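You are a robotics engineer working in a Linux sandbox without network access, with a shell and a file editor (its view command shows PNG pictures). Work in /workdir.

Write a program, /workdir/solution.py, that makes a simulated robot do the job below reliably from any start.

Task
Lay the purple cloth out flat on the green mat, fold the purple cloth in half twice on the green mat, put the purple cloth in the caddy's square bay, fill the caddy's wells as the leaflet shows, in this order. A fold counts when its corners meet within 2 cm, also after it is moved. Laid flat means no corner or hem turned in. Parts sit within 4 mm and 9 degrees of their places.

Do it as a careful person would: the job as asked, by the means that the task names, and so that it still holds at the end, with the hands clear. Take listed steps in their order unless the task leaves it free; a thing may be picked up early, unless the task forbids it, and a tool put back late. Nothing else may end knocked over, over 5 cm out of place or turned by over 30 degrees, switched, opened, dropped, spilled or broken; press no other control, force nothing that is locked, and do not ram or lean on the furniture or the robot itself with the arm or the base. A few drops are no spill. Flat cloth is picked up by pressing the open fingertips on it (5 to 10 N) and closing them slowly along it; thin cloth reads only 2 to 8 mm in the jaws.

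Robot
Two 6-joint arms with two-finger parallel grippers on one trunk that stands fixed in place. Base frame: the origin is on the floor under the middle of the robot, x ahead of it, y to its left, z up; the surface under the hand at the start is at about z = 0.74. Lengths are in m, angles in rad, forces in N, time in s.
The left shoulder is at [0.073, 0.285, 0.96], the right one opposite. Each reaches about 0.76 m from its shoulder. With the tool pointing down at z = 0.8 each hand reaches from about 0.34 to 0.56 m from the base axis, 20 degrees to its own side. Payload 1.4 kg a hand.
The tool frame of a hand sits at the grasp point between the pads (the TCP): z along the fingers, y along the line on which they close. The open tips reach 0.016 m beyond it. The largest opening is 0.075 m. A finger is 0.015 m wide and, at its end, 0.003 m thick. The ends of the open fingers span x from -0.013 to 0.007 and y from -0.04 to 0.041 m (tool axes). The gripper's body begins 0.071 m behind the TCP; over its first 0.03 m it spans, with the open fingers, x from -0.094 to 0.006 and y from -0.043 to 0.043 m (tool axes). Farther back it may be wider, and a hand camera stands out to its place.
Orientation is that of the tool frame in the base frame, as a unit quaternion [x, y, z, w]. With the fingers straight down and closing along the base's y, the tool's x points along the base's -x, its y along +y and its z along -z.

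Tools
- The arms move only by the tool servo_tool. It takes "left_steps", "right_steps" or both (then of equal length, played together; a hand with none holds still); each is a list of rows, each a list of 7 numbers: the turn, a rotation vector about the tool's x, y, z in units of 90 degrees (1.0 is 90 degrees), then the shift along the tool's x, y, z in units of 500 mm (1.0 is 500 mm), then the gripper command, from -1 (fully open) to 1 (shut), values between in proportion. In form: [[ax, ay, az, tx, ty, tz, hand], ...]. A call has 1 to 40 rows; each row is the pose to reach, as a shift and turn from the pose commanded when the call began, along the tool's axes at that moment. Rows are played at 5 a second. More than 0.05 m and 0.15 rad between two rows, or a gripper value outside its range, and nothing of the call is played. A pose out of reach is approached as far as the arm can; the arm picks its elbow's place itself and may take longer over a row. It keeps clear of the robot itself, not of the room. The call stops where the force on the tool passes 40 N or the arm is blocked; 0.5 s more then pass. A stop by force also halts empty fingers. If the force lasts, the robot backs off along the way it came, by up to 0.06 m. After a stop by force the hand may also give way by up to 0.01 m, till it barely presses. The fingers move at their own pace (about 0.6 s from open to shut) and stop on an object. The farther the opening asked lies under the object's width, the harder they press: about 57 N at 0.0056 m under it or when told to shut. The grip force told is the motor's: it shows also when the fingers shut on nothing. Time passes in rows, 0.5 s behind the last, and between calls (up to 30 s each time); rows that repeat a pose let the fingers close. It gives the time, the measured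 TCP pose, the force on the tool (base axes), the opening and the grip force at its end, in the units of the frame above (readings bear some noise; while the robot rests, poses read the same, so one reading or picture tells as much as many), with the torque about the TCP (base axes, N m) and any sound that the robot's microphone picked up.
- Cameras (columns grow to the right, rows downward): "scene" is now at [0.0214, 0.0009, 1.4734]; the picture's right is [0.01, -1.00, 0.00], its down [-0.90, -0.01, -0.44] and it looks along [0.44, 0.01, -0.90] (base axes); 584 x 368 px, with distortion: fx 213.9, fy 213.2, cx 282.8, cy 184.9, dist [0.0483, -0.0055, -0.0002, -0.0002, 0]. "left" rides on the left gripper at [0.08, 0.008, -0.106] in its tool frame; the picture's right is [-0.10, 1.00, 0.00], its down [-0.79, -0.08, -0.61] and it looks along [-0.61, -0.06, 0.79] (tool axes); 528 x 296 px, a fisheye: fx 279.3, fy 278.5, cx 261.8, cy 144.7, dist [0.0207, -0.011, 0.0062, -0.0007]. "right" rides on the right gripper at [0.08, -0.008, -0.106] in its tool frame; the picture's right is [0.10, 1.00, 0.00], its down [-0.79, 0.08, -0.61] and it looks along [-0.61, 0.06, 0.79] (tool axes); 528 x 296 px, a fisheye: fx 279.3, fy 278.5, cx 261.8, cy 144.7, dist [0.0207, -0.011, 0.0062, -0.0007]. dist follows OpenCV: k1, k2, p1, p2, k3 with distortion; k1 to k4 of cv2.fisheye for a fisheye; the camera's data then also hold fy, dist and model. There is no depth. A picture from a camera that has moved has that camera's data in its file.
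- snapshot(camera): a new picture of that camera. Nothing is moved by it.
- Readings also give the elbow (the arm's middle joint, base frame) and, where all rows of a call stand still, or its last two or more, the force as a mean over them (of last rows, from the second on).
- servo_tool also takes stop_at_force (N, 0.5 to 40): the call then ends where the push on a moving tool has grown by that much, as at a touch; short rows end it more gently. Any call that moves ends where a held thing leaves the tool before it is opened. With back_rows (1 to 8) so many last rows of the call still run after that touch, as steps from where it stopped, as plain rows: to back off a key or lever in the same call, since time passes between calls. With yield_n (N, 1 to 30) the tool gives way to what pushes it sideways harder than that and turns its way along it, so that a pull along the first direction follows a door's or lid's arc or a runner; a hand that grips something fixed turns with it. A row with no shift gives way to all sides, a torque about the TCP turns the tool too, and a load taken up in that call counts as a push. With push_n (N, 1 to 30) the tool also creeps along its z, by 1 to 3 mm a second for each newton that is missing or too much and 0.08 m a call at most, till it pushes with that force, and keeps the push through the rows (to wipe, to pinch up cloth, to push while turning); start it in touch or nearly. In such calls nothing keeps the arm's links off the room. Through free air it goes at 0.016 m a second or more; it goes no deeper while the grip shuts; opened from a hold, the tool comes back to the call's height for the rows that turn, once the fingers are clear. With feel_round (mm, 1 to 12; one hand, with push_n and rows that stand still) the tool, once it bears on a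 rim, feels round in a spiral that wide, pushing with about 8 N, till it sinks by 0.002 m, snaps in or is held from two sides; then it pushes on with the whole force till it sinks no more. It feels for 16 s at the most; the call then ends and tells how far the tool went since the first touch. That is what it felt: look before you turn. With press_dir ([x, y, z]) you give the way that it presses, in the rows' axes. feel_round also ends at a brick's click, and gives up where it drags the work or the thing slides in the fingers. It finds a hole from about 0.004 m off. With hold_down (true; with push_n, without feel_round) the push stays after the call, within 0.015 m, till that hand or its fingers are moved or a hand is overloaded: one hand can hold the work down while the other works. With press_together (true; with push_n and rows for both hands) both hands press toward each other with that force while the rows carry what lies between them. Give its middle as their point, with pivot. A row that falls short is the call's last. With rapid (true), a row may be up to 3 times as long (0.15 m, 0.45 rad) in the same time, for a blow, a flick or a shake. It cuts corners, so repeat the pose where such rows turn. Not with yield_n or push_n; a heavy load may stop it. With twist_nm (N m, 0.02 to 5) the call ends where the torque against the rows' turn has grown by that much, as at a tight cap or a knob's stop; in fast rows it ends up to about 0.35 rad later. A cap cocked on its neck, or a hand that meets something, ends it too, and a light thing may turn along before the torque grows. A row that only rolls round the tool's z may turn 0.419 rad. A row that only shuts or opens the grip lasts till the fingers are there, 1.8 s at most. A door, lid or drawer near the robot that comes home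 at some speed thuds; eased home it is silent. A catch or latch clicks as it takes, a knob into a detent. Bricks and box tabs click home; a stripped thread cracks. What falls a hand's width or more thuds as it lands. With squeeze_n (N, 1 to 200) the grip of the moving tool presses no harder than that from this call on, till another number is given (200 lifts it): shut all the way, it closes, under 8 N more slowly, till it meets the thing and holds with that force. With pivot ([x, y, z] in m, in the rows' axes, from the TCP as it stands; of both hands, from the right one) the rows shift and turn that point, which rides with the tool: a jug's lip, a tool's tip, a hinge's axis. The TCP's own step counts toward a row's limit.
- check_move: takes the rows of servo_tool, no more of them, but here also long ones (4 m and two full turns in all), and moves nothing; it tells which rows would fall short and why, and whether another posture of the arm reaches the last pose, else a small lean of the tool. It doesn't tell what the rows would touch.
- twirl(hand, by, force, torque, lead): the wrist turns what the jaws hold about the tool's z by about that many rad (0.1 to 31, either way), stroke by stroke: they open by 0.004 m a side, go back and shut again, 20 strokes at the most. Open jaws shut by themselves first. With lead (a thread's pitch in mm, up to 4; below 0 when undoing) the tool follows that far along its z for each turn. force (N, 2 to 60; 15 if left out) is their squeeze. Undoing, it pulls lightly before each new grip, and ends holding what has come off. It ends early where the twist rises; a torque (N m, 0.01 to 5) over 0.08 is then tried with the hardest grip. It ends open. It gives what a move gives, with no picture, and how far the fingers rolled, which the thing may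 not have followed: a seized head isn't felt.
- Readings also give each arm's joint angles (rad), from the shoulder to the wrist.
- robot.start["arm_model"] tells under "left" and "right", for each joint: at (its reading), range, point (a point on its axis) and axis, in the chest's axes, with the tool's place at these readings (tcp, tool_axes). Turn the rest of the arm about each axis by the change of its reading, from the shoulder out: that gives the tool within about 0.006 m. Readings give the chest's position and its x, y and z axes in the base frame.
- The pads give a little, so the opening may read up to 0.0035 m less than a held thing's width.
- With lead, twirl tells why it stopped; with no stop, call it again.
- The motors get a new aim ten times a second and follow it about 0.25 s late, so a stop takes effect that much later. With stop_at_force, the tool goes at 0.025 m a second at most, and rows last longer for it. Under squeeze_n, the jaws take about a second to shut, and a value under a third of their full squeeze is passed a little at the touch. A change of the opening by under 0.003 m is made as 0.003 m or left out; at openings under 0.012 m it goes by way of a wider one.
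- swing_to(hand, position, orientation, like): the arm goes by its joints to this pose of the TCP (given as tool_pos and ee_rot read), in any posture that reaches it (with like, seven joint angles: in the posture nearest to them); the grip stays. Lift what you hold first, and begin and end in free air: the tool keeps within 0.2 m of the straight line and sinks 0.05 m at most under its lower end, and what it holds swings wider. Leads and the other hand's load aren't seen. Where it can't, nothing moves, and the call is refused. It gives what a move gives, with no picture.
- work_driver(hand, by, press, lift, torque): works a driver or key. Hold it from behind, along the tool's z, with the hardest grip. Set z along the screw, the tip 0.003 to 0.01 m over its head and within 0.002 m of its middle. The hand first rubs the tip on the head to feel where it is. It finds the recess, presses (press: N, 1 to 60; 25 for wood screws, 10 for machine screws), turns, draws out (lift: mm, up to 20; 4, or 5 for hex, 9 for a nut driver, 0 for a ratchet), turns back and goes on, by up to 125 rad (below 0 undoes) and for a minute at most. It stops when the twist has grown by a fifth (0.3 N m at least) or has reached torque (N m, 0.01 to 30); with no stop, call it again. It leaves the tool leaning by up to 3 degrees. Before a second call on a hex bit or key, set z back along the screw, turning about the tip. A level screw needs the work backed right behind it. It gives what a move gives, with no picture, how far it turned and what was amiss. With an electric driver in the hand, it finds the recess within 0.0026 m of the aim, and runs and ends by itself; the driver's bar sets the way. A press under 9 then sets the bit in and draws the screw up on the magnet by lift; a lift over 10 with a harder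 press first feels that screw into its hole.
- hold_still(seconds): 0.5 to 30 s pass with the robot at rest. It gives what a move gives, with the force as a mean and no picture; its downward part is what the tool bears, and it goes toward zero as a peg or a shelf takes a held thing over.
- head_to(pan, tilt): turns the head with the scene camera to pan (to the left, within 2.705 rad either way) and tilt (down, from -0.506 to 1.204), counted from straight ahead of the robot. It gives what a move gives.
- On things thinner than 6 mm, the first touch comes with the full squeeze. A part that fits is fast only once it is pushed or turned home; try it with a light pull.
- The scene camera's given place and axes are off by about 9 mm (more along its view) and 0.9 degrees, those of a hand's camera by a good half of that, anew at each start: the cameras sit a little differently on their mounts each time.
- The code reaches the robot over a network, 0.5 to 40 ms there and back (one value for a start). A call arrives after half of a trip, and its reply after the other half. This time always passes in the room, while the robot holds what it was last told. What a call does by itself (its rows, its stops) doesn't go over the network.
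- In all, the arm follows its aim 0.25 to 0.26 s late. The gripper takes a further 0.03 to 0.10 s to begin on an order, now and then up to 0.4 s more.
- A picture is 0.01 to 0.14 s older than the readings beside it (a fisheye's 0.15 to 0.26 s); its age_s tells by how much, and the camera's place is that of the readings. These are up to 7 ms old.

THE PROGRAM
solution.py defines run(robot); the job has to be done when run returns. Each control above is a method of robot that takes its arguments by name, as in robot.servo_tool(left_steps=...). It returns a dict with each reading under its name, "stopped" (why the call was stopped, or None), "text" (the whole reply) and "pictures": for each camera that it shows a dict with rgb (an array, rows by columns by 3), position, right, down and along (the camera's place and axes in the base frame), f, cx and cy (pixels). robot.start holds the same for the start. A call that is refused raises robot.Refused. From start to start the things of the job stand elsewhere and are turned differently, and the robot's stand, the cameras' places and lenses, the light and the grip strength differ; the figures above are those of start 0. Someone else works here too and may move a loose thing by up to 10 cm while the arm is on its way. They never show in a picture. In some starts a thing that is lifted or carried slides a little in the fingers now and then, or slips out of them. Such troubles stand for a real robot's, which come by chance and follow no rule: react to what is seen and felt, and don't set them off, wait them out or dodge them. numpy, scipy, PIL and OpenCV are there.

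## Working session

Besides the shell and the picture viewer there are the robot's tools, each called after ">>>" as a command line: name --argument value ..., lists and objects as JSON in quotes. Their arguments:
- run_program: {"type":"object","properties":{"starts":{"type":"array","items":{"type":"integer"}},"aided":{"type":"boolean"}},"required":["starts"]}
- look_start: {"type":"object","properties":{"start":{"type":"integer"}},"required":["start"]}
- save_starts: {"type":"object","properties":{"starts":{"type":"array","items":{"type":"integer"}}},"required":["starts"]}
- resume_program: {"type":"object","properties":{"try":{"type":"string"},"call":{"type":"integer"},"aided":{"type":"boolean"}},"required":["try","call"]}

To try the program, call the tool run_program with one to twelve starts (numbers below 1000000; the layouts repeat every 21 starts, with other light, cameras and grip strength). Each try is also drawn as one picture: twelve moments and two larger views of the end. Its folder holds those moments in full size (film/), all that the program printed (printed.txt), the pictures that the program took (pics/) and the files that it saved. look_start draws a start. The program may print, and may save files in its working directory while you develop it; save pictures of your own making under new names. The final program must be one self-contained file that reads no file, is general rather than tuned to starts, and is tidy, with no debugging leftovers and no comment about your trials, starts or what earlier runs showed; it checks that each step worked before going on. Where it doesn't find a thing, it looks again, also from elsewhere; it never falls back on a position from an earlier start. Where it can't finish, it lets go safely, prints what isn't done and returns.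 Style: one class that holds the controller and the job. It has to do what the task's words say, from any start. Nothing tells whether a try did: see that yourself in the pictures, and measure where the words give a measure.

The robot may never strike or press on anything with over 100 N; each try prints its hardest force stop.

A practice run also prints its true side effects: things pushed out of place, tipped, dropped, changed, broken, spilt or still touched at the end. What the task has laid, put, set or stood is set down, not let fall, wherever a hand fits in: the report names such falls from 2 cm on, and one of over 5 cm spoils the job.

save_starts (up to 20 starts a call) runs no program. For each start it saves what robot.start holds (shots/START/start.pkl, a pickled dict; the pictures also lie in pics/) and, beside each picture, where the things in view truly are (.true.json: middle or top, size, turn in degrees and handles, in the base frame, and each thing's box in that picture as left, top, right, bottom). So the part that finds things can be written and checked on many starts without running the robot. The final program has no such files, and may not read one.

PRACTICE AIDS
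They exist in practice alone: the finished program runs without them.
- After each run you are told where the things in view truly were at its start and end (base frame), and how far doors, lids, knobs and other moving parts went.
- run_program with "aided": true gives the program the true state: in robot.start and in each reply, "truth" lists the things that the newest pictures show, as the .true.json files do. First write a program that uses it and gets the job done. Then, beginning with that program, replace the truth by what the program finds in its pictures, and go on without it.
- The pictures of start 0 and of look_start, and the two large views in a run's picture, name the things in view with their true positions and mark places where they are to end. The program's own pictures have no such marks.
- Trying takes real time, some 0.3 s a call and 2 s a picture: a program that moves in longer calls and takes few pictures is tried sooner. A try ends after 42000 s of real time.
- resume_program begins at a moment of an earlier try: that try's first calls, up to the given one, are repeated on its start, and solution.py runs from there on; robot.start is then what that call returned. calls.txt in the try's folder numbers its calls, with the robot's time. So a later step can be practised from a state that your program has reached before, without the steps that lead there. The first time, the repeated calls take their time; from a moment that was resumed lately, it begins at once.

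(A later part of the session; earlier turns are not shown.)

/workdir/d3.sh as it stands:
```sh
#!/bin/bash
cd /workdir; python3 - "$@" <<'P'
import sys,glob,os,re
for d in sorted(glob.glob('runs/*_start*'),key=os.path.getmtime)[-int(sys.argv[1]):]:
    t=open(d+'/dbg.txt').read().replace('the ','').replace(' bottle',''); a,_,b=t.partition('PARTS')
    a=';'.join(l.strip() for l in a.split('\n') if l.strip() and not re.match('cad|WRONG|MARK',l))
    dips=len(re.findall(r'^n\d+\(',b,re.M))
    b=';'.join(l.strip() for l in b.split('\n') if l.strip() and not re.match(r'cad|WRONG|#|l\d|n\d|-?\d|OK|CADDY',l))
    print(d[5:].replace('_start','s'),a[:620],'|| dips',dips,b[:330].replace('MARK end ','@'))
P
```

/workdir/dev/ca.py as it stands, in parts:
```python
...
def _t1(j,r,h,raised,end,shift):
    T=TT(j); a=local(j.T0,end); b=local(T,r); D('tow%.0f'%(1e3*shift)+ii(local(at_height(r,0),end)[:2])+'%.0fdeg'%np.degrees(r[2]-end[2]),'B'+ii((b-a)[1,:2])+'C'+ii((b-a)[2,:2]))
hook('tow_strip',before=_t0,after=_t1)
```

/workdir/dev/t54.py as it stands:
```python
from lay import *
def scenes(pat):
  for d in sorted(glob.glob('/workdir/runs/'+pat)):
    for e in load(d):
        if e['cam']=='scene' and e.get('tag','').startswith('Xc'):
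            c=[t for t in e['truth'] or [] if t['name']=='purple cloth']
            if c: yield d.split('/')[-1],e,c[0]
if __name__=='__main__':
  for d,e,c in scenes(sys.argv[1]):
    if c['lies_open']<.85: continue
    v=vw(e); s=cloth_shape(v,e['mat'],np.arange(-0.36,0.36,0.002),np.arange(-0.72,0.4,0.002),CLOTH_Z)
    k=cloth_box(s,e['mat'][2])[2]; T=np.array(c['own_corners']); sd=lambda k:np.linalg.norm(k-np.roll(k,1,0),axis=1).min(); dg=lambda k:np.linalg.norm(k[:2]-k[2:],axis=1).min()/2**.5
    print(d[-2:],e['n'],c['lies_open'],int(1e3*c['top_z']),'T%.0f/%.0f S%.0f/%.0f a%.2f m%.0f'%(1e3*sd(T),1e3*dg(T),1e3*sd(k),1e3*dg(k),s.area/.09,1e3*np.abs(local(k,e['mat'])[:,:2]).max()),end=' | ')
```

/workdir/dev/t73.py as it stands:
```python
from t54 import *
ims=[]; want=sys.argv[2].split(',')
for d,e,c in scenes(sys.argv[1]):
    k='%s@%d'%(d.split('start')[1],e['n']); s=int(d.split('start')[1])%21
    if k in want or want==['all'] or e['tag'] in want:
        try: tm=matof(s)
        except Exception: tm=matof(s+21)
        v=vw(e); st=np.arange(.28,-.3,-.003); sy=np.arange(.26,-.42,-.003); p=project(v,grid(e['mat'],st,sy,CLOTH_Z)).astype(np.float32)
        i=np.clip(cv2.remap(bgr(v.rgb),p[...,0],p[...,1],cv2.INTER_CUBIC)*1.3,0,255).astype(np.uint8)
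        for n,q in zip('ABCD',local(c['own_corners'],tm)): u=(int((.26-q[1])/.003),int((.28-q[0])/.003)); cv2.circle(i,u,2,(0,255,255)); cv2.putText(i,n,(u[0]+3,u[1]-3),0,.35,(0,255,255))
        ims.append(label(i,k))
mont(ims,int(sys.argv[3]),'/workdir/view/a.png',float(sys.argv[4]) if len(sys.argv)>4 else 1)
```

>>> run_program --starts '[85,86,90,93,94,95,99,100,101,102,103,104]' --aided true

```text
start 85: the program ran to its end; ended at 628 s after 333 calls; force stops 0; side effects: none; picture: runs/156_start85/film.png
truly, at the start (base frame, m): purple cloth middle [0.424, -0.208, 0.749], its own corners [[0.522, -0.254, 0.762], [0.242, -0.185, 0.766], [0.299, -0.187, 0.748], [0.587, -0.154, 0.743]], 43% lying open; green mat top [0.443, 0.086, 0.741], turned -84.0 degrees; caddy's square bay top [0.526, -0.386, 0.745], turned -84.0 degrees; wax tin middle [0.265, -0.42, 0.76], turned 27.0 degrees; chrome paste tin middle [0.364, -0.424, 0.76], turned 151.0 degrees; alloy polish bottle middle [0.278, -0.541, 0.782], turned 158.0 degrees; touch-up paint bottle middle [0.348, -0.5, 0.77], turned -160.0 degrees; visor spray bottle middle [0.312, -0.651, 0.785], turned 32.0 degrees; saddle soap bottle middle [0.374, -0.335, 0.78], turned 28.0 degrees; spoke brush middle [0.405, -0.608, 0.777], turned 71.0 degrees; caddy middle [0.532, -0.446, 0.755], turned -84.0 degrees
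truly, at the end (base frame, m):

start 86: the program ran to its end; ended at 248 s after 150 calls; force stops 0; side effects: pk cloth is still touched; picture: runs/156_start86/film.png
truly, at the start (base frame, m): purple cloth middle [0.501, 0.01, 0.749], its own corners [[0.594, -0.045, 0.762], [0.322, 0.05, 0.766], [0.378, 0.042, 0.748], [0.668, 0.048, 0.743]], 43% lying open; green mat top [0.548, 0.301, 0.741], turned -89.0 degrees; caddy's square bay top [0.585, -0.177, 0.745], turned -89.0 degrees; wax tin middle [0.412, -0.128, 0.76], turned -57.0 degrees; chrome paste tin middle [0.372, -0.392, 0.76], turned -126.0 degrees; alloy polish bottle middle [0.427, -0.319, 0.782], turned -61.0 degrees; touch-up paint bottle middle [0.361, -0.295, 0.77], turned 110.0 degrees; visor spray bottle middle [0.364, -0.221, 0.785], turned -42.0 degrees; saddle soap bottle middle [0.31, -0.083, 0.78], turned 64.0 degrees; spoke brush middle [0.422, -0.212, 0.777], turned 42.0 degrees
truly, at the end (base frame, m): purple cloth middle [0.046, 0.719, 1.077], its own corners [[0.092, 0.665, 1.139], [-0.045, 0.707, 0.945], [-0.011, 0.68, 0.931], [0.105, 0.701, 1.172]], 14% lying open

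start 90: the program ran to its end; ended at 563 s after 302 calls; force stops 0; side effects: none; picture: runs/156_start90/film.png
truly, at the start (base frame, m): purple cloth middle [0.402, -0.211, 0.749], its own corners [[0.491, -0.272, 0.762], [0.225, -0.161, 0.766], [0.281, -0.172, 0.748], [0.571, -0.183, 0.743]], 43% lying open; green mat top [0.465, 0.076, 0.741], turned -92.0 degrees; caddy's square bay top [0.475, -0.403, 0.745], turned -92.0 degrees; wax tin middle [0.285, -0.437, 0.76], turned 117.0 degrees; chrome paste tin middle [0.298, -0.593, 0.76], turned 167.0 degrees; alloy polish bottle middle [0.216, -0.639, 0.782], turned -40.0 degrees; touch-up paint bottle middle [0.237, -0.309, 0.77], turned 69.0 degrees; visor spray bottle middle [0.25, -0.529, 0.785], turned 114.0 degrees; saddle soap bottle middle [0.312, -0.524, 0.78], turned -96.0 degrees; spoke brush middle [0.217, -0.38, 0.777], turned -76.0 degrees; caddy middle [0.473, -0.464, 0.755], turned -92.0 degrees
truly, at the end (base frame, m):

start 93: the program ran to its end; ended at 553 s after 343 calls; force stops 0; side effects: pk cloth is still touched; picture: runs/156_start93/film.png
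truly, at the start (base frame, m): purple cloth middle [0.444, 0.077, 0.749], its own corners [[0.552, 0.077, 0.762], [0.27, 0.02, 0.766], [0.322, 0.042, 0.748], [0.568, 0.195, 0.743]], 43% lying open; green mat top [0.335, 0.351, 0.741], turned -58.0 degrees; caddy's square bay top [0.612, -0.041, 0.745], turned -58.0 degrees; wax tin middle [0.456, -0.142, 0.76], turned 160.0 degrees; chrome paste tin middle [0.543, -0.28, 0.76], turned -63.0 degrees; alloy polish bottle middle [0.486, -0.214, 0.782], turned 154.0 degrees; touch-up paint bottle middle [0.546, -0.206, 0.77], turned -146.0 degrees; visor spray bottle middle [0.487, -0.337, 0.785], turned -43.0 degrees; saddle soap bottle middle [0.374, -0.101, 0.78], turned -163.0 degrees; spoke brush middle [0.415, -0.217, 0.777], turned 168.0 degrees
truly, at the end (base frame, m): purple cloth middle [0.032, 0.696, 1.076], its own corners [[0.049, 0.641, 1.141], [0.019, 0.666, 0.929], [0.067, 0.683, 0.916], [0.064, 0.641, 1.187]], 7% lying open

start 94: the program ran to its end; ended at 246 s after 149 calls; force stops 0; side effects: pk cloth is still touched; picture: runs/156_start94/film.png
truly, at the start (base frame, m): purple cloth middle [0.482, 0.069, 0.749], its own corners [[0.571, 0.008, 0.762], [0.306, 0.12, 0.766], [0.362, 0.109, 0.748], [0.652, 0.096, 0.743]], 43% lying open; green mat top [0.548, 0.356, 0.741], turned -93.0 degrees; caddy's square bay top [0.554, -0.123, 0.745], turned -93.0 degrees; wax tin middle [0.314, -0.125, 0.76], turned -27.0 degrees; chrome paste tin middle [0.35, -0.248, 0.76], turned -39.0 degrees; alloy polish bottle middle [0.312, -0.05, 0.782], turned 32.0 degrees; touch-up paint bottle middle [0.354, -0.328, 0.77], turned 153.0 degrees; visor spray bottle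 middle [0.404, -0.327, 0.785], turned -62.0 degrees; saddle soap bottle middle [0.417, -0.05, 0.78], turned 150.0 degrees; spoke brush middle [0.394, -0.154, 0.777], turned 117.0 degrees; caddy middle [0.551, -0.184, 0.755], turned -93.0 degrees; polishing kit leaflet middle [0.779, -0.16, 0.873], turned -96.0 degrees
truly, at the end (base frame, m): purple cloth middle [0.056, 0.71, 1.084], its own corners [[0.069, 0.645, 1.162], [-0.006, 0.692, 0.95], [0.017, 0.667, 0.928], [0.081, 0.695, 1.196]], 13% lying open

start 95: the program ran to its end; ended at 233 s after 145 calls; force stops 0; side effects: pk cloth is still touched; picture: runs/156_start95/film.png
truly, at the start (base frame, m): purple cloth middle [0.531, -0.209, 0.749], its own corners [[0.628, -0.255, 0.762], [0.349, -0.187, 0.766], [0.405, -0.189, 0.748], [0.693, -0.155, 0.743]], 43% lying open; green mat top [0.549, 0.085, 0.741], turned -83.0 degrees; caddy's square bay top [0.633, -0.387, 0.745], turned -83.0 degrees; wax tin middle [0.412, -0.489, 0.76], turned 68.0 degrees; chrome paste tin middle [0.462, -0.358, 0.76], turned -9.0 degrees; alloy polish bottle middle [0.499, -0.573, 0.782], turned 27.0 degrees; touch-up paint bottle middle [0.444, -0.639, 0.77], turned 32.0 degrees; visor spray bottle middle [0.435, -0.583, 0.785], turned -165.0 degrees; saddle soap bottle middle [0.396, -0.343, 0.78], turned -105.0 degrees; spoke brush middle [0.495, -0.501, 0.777], turned 171.0 degrees
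truly, at the end (base frame, m): purple cloth middle [0.034, 0.723, 1.069], its own corners [[0.049, 0.658, 1.164], [-0.014, 0.68, 0.938], [0.012, 0.669, 0.91], [0.073, 0.684, 1.198]], 13% lying open

start 99: the program ran to its end; ended at 252 s after 146 calls; force stops 0; side effects: pk cloth is still touched; picture: runs/156_start99/film.png
truly, at the start (base frame, m): purple cloth middle [0.52, 0.054, 0.749], its own corners [[0.604, -0.013, 0.762], [0.348, 0.118, 0.766], [0.402, 0.103, 0.748], [0.69, 0.069, 0.743]], 43% lying open; green mat top [0.606, 0.336, 0.741], turned -97.0 degrees; caddy's square bay top [0.577, -0.143, 0.745], turned -97.0 degrees; wax tin middle [0.334, -0.17, 0.76], turned -175.0 degrees; chrome paste tin middle [0.393, -0.343, 0.76], turned -31.0 degrees; alloy polish bottle middle [0.401, -0.262, 0.782], turned 119.0 degrees; touch-up paint bottle middle [0.326, -0.303, 0.77], turned -99.0 degrees; visor spray bottle middle [0.313, -0.243, 0.785], turned 140.0 degrees; saddle soap bottle middle [0.358, -0.074, 0.78], turned 42.0 degrees; spoke brush middle [0.417, -0.145, 0.777], turned -44.0 degrees; caddy middle [0.57, -0.203, 0.755], turned -97.0 degrees
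truly, at the end (base frame, m): purple cloth middle [0.061, 0.705, 1.077], its own corners [[0.076, 0.646, 1.149], [-0.01, 0.704, 0.94], [0.005, 0.682, 0.925], [0.09, 0.653, 1.17]], 11% lying open

start 100: the program ran to its end; ended at 236 s after 150 calls; force stops 0; side effects: pk cloth is still touched; picture: runs/156_start100/film.png
truly, at the start (base frame, m): purple cloth middle [0.491, -0.181, 0.749], its own corners [[0.589, -0.226, 0.762], [0.309, -0.16, 0.766], [0.366, -0.162, 0.748], [0.654, -0.126, 0.743]], 43% lying open; green mat top [0.507, 0.113, 0.741], turned -83.0 degrees; caddy's square bay top [0.595, -0.358, 0.745], turned -83.0 degrees; wax tin middle [0.443, -0.524, 0.76], turned 32.0 degrees; chrome paste tin middle [0.367, -0.46, 0.76], turned -83.0 degrees; alloy polish bottle middle [0.317, -0.226, 0.782], turned -176.0 degrees; touch-up paint bottle middle [0.448, -0.423, 0.77], turned -144.0 degrees; visor spray bottle middle [0.449, -0.604, 0.785], turned -143.0 degrees; saddle soap bottle middle [0.365, -0.396, 0.78], turned 143.0 degrees; spoke brush middle [0.441, -0.335, 0.777], turned 30.0 degrees
truly, at the end (base frame, m): purple cloth middle [0.047, 0.705, 1.081], its own corners [[0.064, 0.655, 1.148], [0.035, 0.679, 0.933], [0.088, 0.691, 0.923], [0.09, 0.679, 1.177]], 9% lying open

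start 101: the program ran to its end; ended at 254 s after 153 calls; force stops 0; side effects: pk cloth is still touched; picture: runs/156_start101/film.png
truly, at the start (base frame, m): purple cloth middle [0.489, 0.094, 0.749], its own corners [[0.573, 0.027, 0.762], [0.317, 0.157, 0.766], [0.371, 0.142, 0.748], [0.659, 0.109, 0.743]], 43% lying open; green mat top [0.574, 0.376, 0.741], turned -97.0 degrees; caddy's square bay top [0.547, -0.103, 0.745], turned -97.0 degrees; wax tin middle [0.394, -0.046, 0.76], turned 115.0 degrees; chrome paste tin middle [0.305, -0.215, 0.76], turned 105.0 degrees; alloy polish bottle middle [0.362, -0.145, 0.782], turned 16.0 degrees; touch-up paint bottle middle [0.297, -0.124, 0.77], turned 53.0 degrees; visor spray bottle middle [0.376, -0.301, 0.785], turned -156.0 degrees; saddle soap bottle middle [0.306, -0.041, 0.78], turned -69.0 degrees; spoke brush middle [0.387, -0.24, 0.777], turned -69.0 degrees; caddy middle [0.54, -0.163, 0.755], turned -97.0 degrees
truly, at the end (base frame, m): purple cloth middle [0.028, 0.7, 1.082], its own corners [[0.055, 0.655, 1.154], [-0.058, 0.684, 0.955], [-0.04, 0.664, 0.938], [0.067, 0.659, 1.177]], 11% lying open

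start 102: the program ran to its end; ended at 380 s after 205 calls; force stops 0; side effects: none; picture: runs/156_start102/film.png
truly, at the start (base frame, m): purple cloth middle [0.411, -0.176, 0.749], its own corners [[0.506, -0.225, 0.762], [0.229, -0.147, 0.766], [0.286, -0.151, 0.748], [0.575, -0.127, 0.743]], 43% lying open; green mat top [0.439, 0.118, 0.741], turned -85.0 degrees; caddy's square bay top [0.506, -0.357, 0.745], turned -85.0 degrees; wax tin middle [0.338, -0.324, 0.76], turned -78.0 degrees; chrome paste tin middle [0.366, -0.425, 0.76], turned -81.0 degrees; alloy polish bottle middle [0.304, -0.437, 0.782], turned -162.0 degrees; touch-up paint bottle middle [0.307, -0.499, 0.77], turned 21.0 degrees; visor spray bottle middle [0.368, -0.494, 0.785], turned -38.0 degrees; saddle soap bottle middle [0.232, -0.352, 0.78], turned 24.0 degrees; spoke brush middle [0.323, -0.564, 0.777], turned 166.0 degrees; caddy middle [0.511, -0.418, 0.755], turned -85.0 degrees
truly, at the end (base frame, m):

start 103: the program ran to its end; ended at 334 s after 190 calls; force stops 0; side effects: none; picture: runs/156_start103/film.png
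truly, at the start (base frame, m): purple cloth middle [0.477, 0.059, 0.749], its own corners [[0.584, 0.065, 0.762], [0.306, -0.009, 0.766], [0.357, 0.016, 0.748], [0.594, 0.184, 0.743]], 43% lying open; green mat top [0.352, 0.326, 0.741], turned -55.0 degrees; caddy's square bay top [0.651, -0.049, 0.745], turned -55.0 degrees; wax tin middle [0.549, -0.165, 0.76], turned -64.0 degrees; chrome paste tin middle [0.569, -0.356, 0.76], turned 127.0 degrees; alloy polish bottle middle [0.506, -0.255, 0.782], turned -2.0 degrees; touch-up paint bottle middle [0.423, -0.13, 0.77], turned 67.0 degrees; visor spray bottle middle [0.578, -0.227, 0.785], turned 84.0 degrees; saddle soap bottle middle [0.474, -0.201, 0.78], turned 53.0 degrees; spoke brush middle [0.474, -0.079, 0.777], turned 132.0 degrees
truly, at the end (base frame, m):

start 104: the program ran to its end; ended at 237 s after 148 calls; force stops 0; side effects: pk cloth is still touched; picture: runs/156_start104/film.png
truly, at the start (base frame, m): purple cloth middle [0.516, -0.191, 0.749], its own corners [[0.617, -0.229, 0.762], [0.333, -0.183, 0.766], [0.389, -0.181, 0.748], [0.674, -0.124, 0.743]], 43% lying open; green mat top [0.511, 0.104, 0.741], turned -79.0 degrees; caddy's square bay top [0.631, -0.36, 0.745], turned -79.0 degrees; wax tin middle [0.493, -0.434, 0.76], turned -71.0 degrees; chrome paste tin middle [0.487, -0.528, 0.76], turned -114.0 degrees; alloy polish bottle middle [0.471, -0.35, 0.782], turned 72.0 degrees; touch-up paint bottle middle [0.429, -0.458, 0.77], turned 133.0 degrees; visor spray bottle middle [0.402, -0.535, 0.785], turned 51.0 degrees; saddle soap bottle middle [0.359, -0.311, 0.78], turned 93.0 degrees; spoke brush middle [0.479, -0.604,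 0.777], turned 114.0 degrees
truly, at the end (base frame, m): purple cloth middle [0.045, 0.707, 1.072], its own corners [[0.07, 0.643, 1.162], [-0.007, 0.676, 0.937], [0.043, 0.663, 0.91], [0.078, 0.657, 1.198]], 10% lying open
```

```bash
cd /workdir && ./d3.sh 12
```

```text
156s94 sc2.5;@79 open 1.0 s292;w4.0/4.0;@112 A-22/11 B-4/7;w4.5;EXC TypeError('only length-1 arrays can be converted to Python scalars') ['experiment:2156', 'pack_cloth:1674', 'fold_second:1591', '_t1:2145'] || dips 0 
156s101 sc3.2;@79 open 0.99 s290;w3.8/3.8;@114 A-4/11 B-1/5;w8.8;EXC TypeError('only length-1 arrays can be converted to Python scalars') ['experiment:2156', 'pack_cloth:1674', 'fold_second:1591', '_t1:2145'] || dips 0 
156s104 sc3.0;@75 open 1.0 s297;w4.1/4.1;@107 A1/13 B1/9;w4.1;EXC TypeError('only length-1 arrays can be converted to Python scalars') ['experiment:2156', 'pack_cloth:1674', 'fold_second:1591', '_t1:2145'] || dips 0 
156s100 sc2.3;@78 open 0.99 s292;w3.9/4.1;@110 A-9/13 B-7/5;w8.5;EXC TypeError('only length-1 arrays can be converted to Python scalars') ['experiment:2156', 'pack_cloth:1674', 'fold_second:1591', '_t1:2145'] || dips 0 
156s99 sc2.4;@76 open 0.98 s290;w4.1/4.1;@109 A1/7 B-3/1;w4.4;EXC TypeError('only length-1 arrays can be converted to Python scalars') ['experiment:2156', 'pack_cloth:1674', 'fold_second:1591', '_t1:2145'] || dips 0 
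156s95 sc2.9;@76 open 1.0 s294;w4.0/4.2;@106 A-4/9 B-3/5;w3.2;EXC TypeError('only length-1 arrays can be converted to Python scalars') ['experiment:2156', 'pack_cloth:1674', 'fold_second:1591', '_t1:2145'] || dips 0 
156s86 sc2.9;@76 open 1.0 s296;w3.2/4.0;@109 A-3/14 B-4/8;w6.2;EXC TypeError('only length-1 arrays can be converted to Python scalars') ['experiment:2156', 'pack_cloth:1674', 'fold_second:1591', '_t1:2145'] || dips 0 
156s103 sc2.6;!74  r:meet robot's;!75  r:meet robot's;@81 open 0.77 s165 NOTFLAT;@121 open 0.79 s144 NOTFLAT;left hand has no pose with enough room;@129 open 0.79 s144 NOTFLAT;left hand has no pose with enough room;@137 open 0.79 s144 NOTFLAT;left hand has no pose with enough room;@145 open 0.79 s144 NOTFLAT;!153  l:meet robot's;!154  l:meet robot's;!155  l:meet robot's;left hand missed its corner of cloth;@162 open 0.79 s144 NOTFLAT;!170  l:meet robot's;a corner of cloth is not where it was expected;EXC Trouble('cloth could not be laid flat') ['experiment:2156', 'pack_cloth:1664', 'lay_flat:1660'] || dips 0 
156s102 sc4.3;sc0.0;@119 open 0.94 s231 NOTFLAT;w3.2/4.1;@144 open 0.94 s259 NOTFLAT;w5.1/4.1;@169 open 0.92 s248 NOTFLAT;a corner of cloth is not where it was expected;@180 open 0.92 s248 NOTFLAT;a corner of cloth is not where it was expected;@191 open 0.92 s248 NOTFLAT;a corner of cloth is not where it was expected;EXC Trouble('cloth could not be laid flat') ['experiment:2156', 'pack_cloth:1664', 'lay_flat:1660'] || dips 0 
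156s93 sc2.8;@78 open 0.98 s279 NOTFLAT;w3.7;@95 open 0.99 s287;w3.4;@114 open 0.95 s271 NOTFLAT;w4.0/4.7;@143 open 1.0 s283 NOTFLAT;w3.7;@159 open 0.99 s290;w3.7/4.3;@187 open 1.0 s281 NOTFLAT;w4.7;@205 open 0.99 s287 NOTFLAT;w3.7/4.0;@235 open 1.0 s282;w4.7;@252 open 0.99 s287;w6.5;@271 open 0.96 s284 NOTFLAT;w4.0/5.0;@305 A0/12 B5/6;w6.8;EXC TypeError('only length-1 arrays can be converted to Python scalars') ['experiment:2156', 'pack_cloth:1674', 'fold_second:1591', '_t1:2145'] || dips 0 
156s90 !52 3l held thing left too;sc6.4;a corner of cloth is not where it was expected;sc0.0;@151 open 0.7 s89 NOTFLAT;sc4.6;@186 open 0.75 s105 NOTFLAT;@225 open 0.76 s125 NOTFLAT;sc2.9;@261 open 0.74 s127 NOTFLAT;EXC Trouble('cloth could not be laid flat') ['experiment:2156', 'pack_cloth:1664', 'lay_flat:1660'] || dips 0 
156s85 sc6.3;sc2.7;sc0.0;!146 3r held thing left too;cloth slipped out of fingers;sc0.0;!197  l:arm can't tak;sc0.0;!264  r:meet other ar;!265  r:meet other ar;!268  r:meet other ar;!269  r:meet other ar;!270  r:meet other ar;sc0.0;!319 3r held thing left too;cloth slipped out of fingers;EXC Trouble('cloth could not be laid flat') ['experiment:2156', 'pack_cloth:1664', 'lay_flat:1660'] || dips 0 
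```

```bash
cd /workdir && sed -i "s/D('tow%.0f'%(1e3\*shift)+/D('tow%.0f'%(1e3*np.linalg.norm(shift))+/; s/,'B'+ii((b-a)\[1,:2\])+'C'+ii((b-a)\[2,:2\]))/)/" dev/ca.py && cd dev && python3 t73.py "156_start[19][03]*" 103@81,103@121,102@119,102@144,102@169,93@78,93@95,93@114,93@143,93@159,93@187,93@205,93@235,93@252,93@271,90@151,90@186,90@225 6
```

```text
(no output)
```

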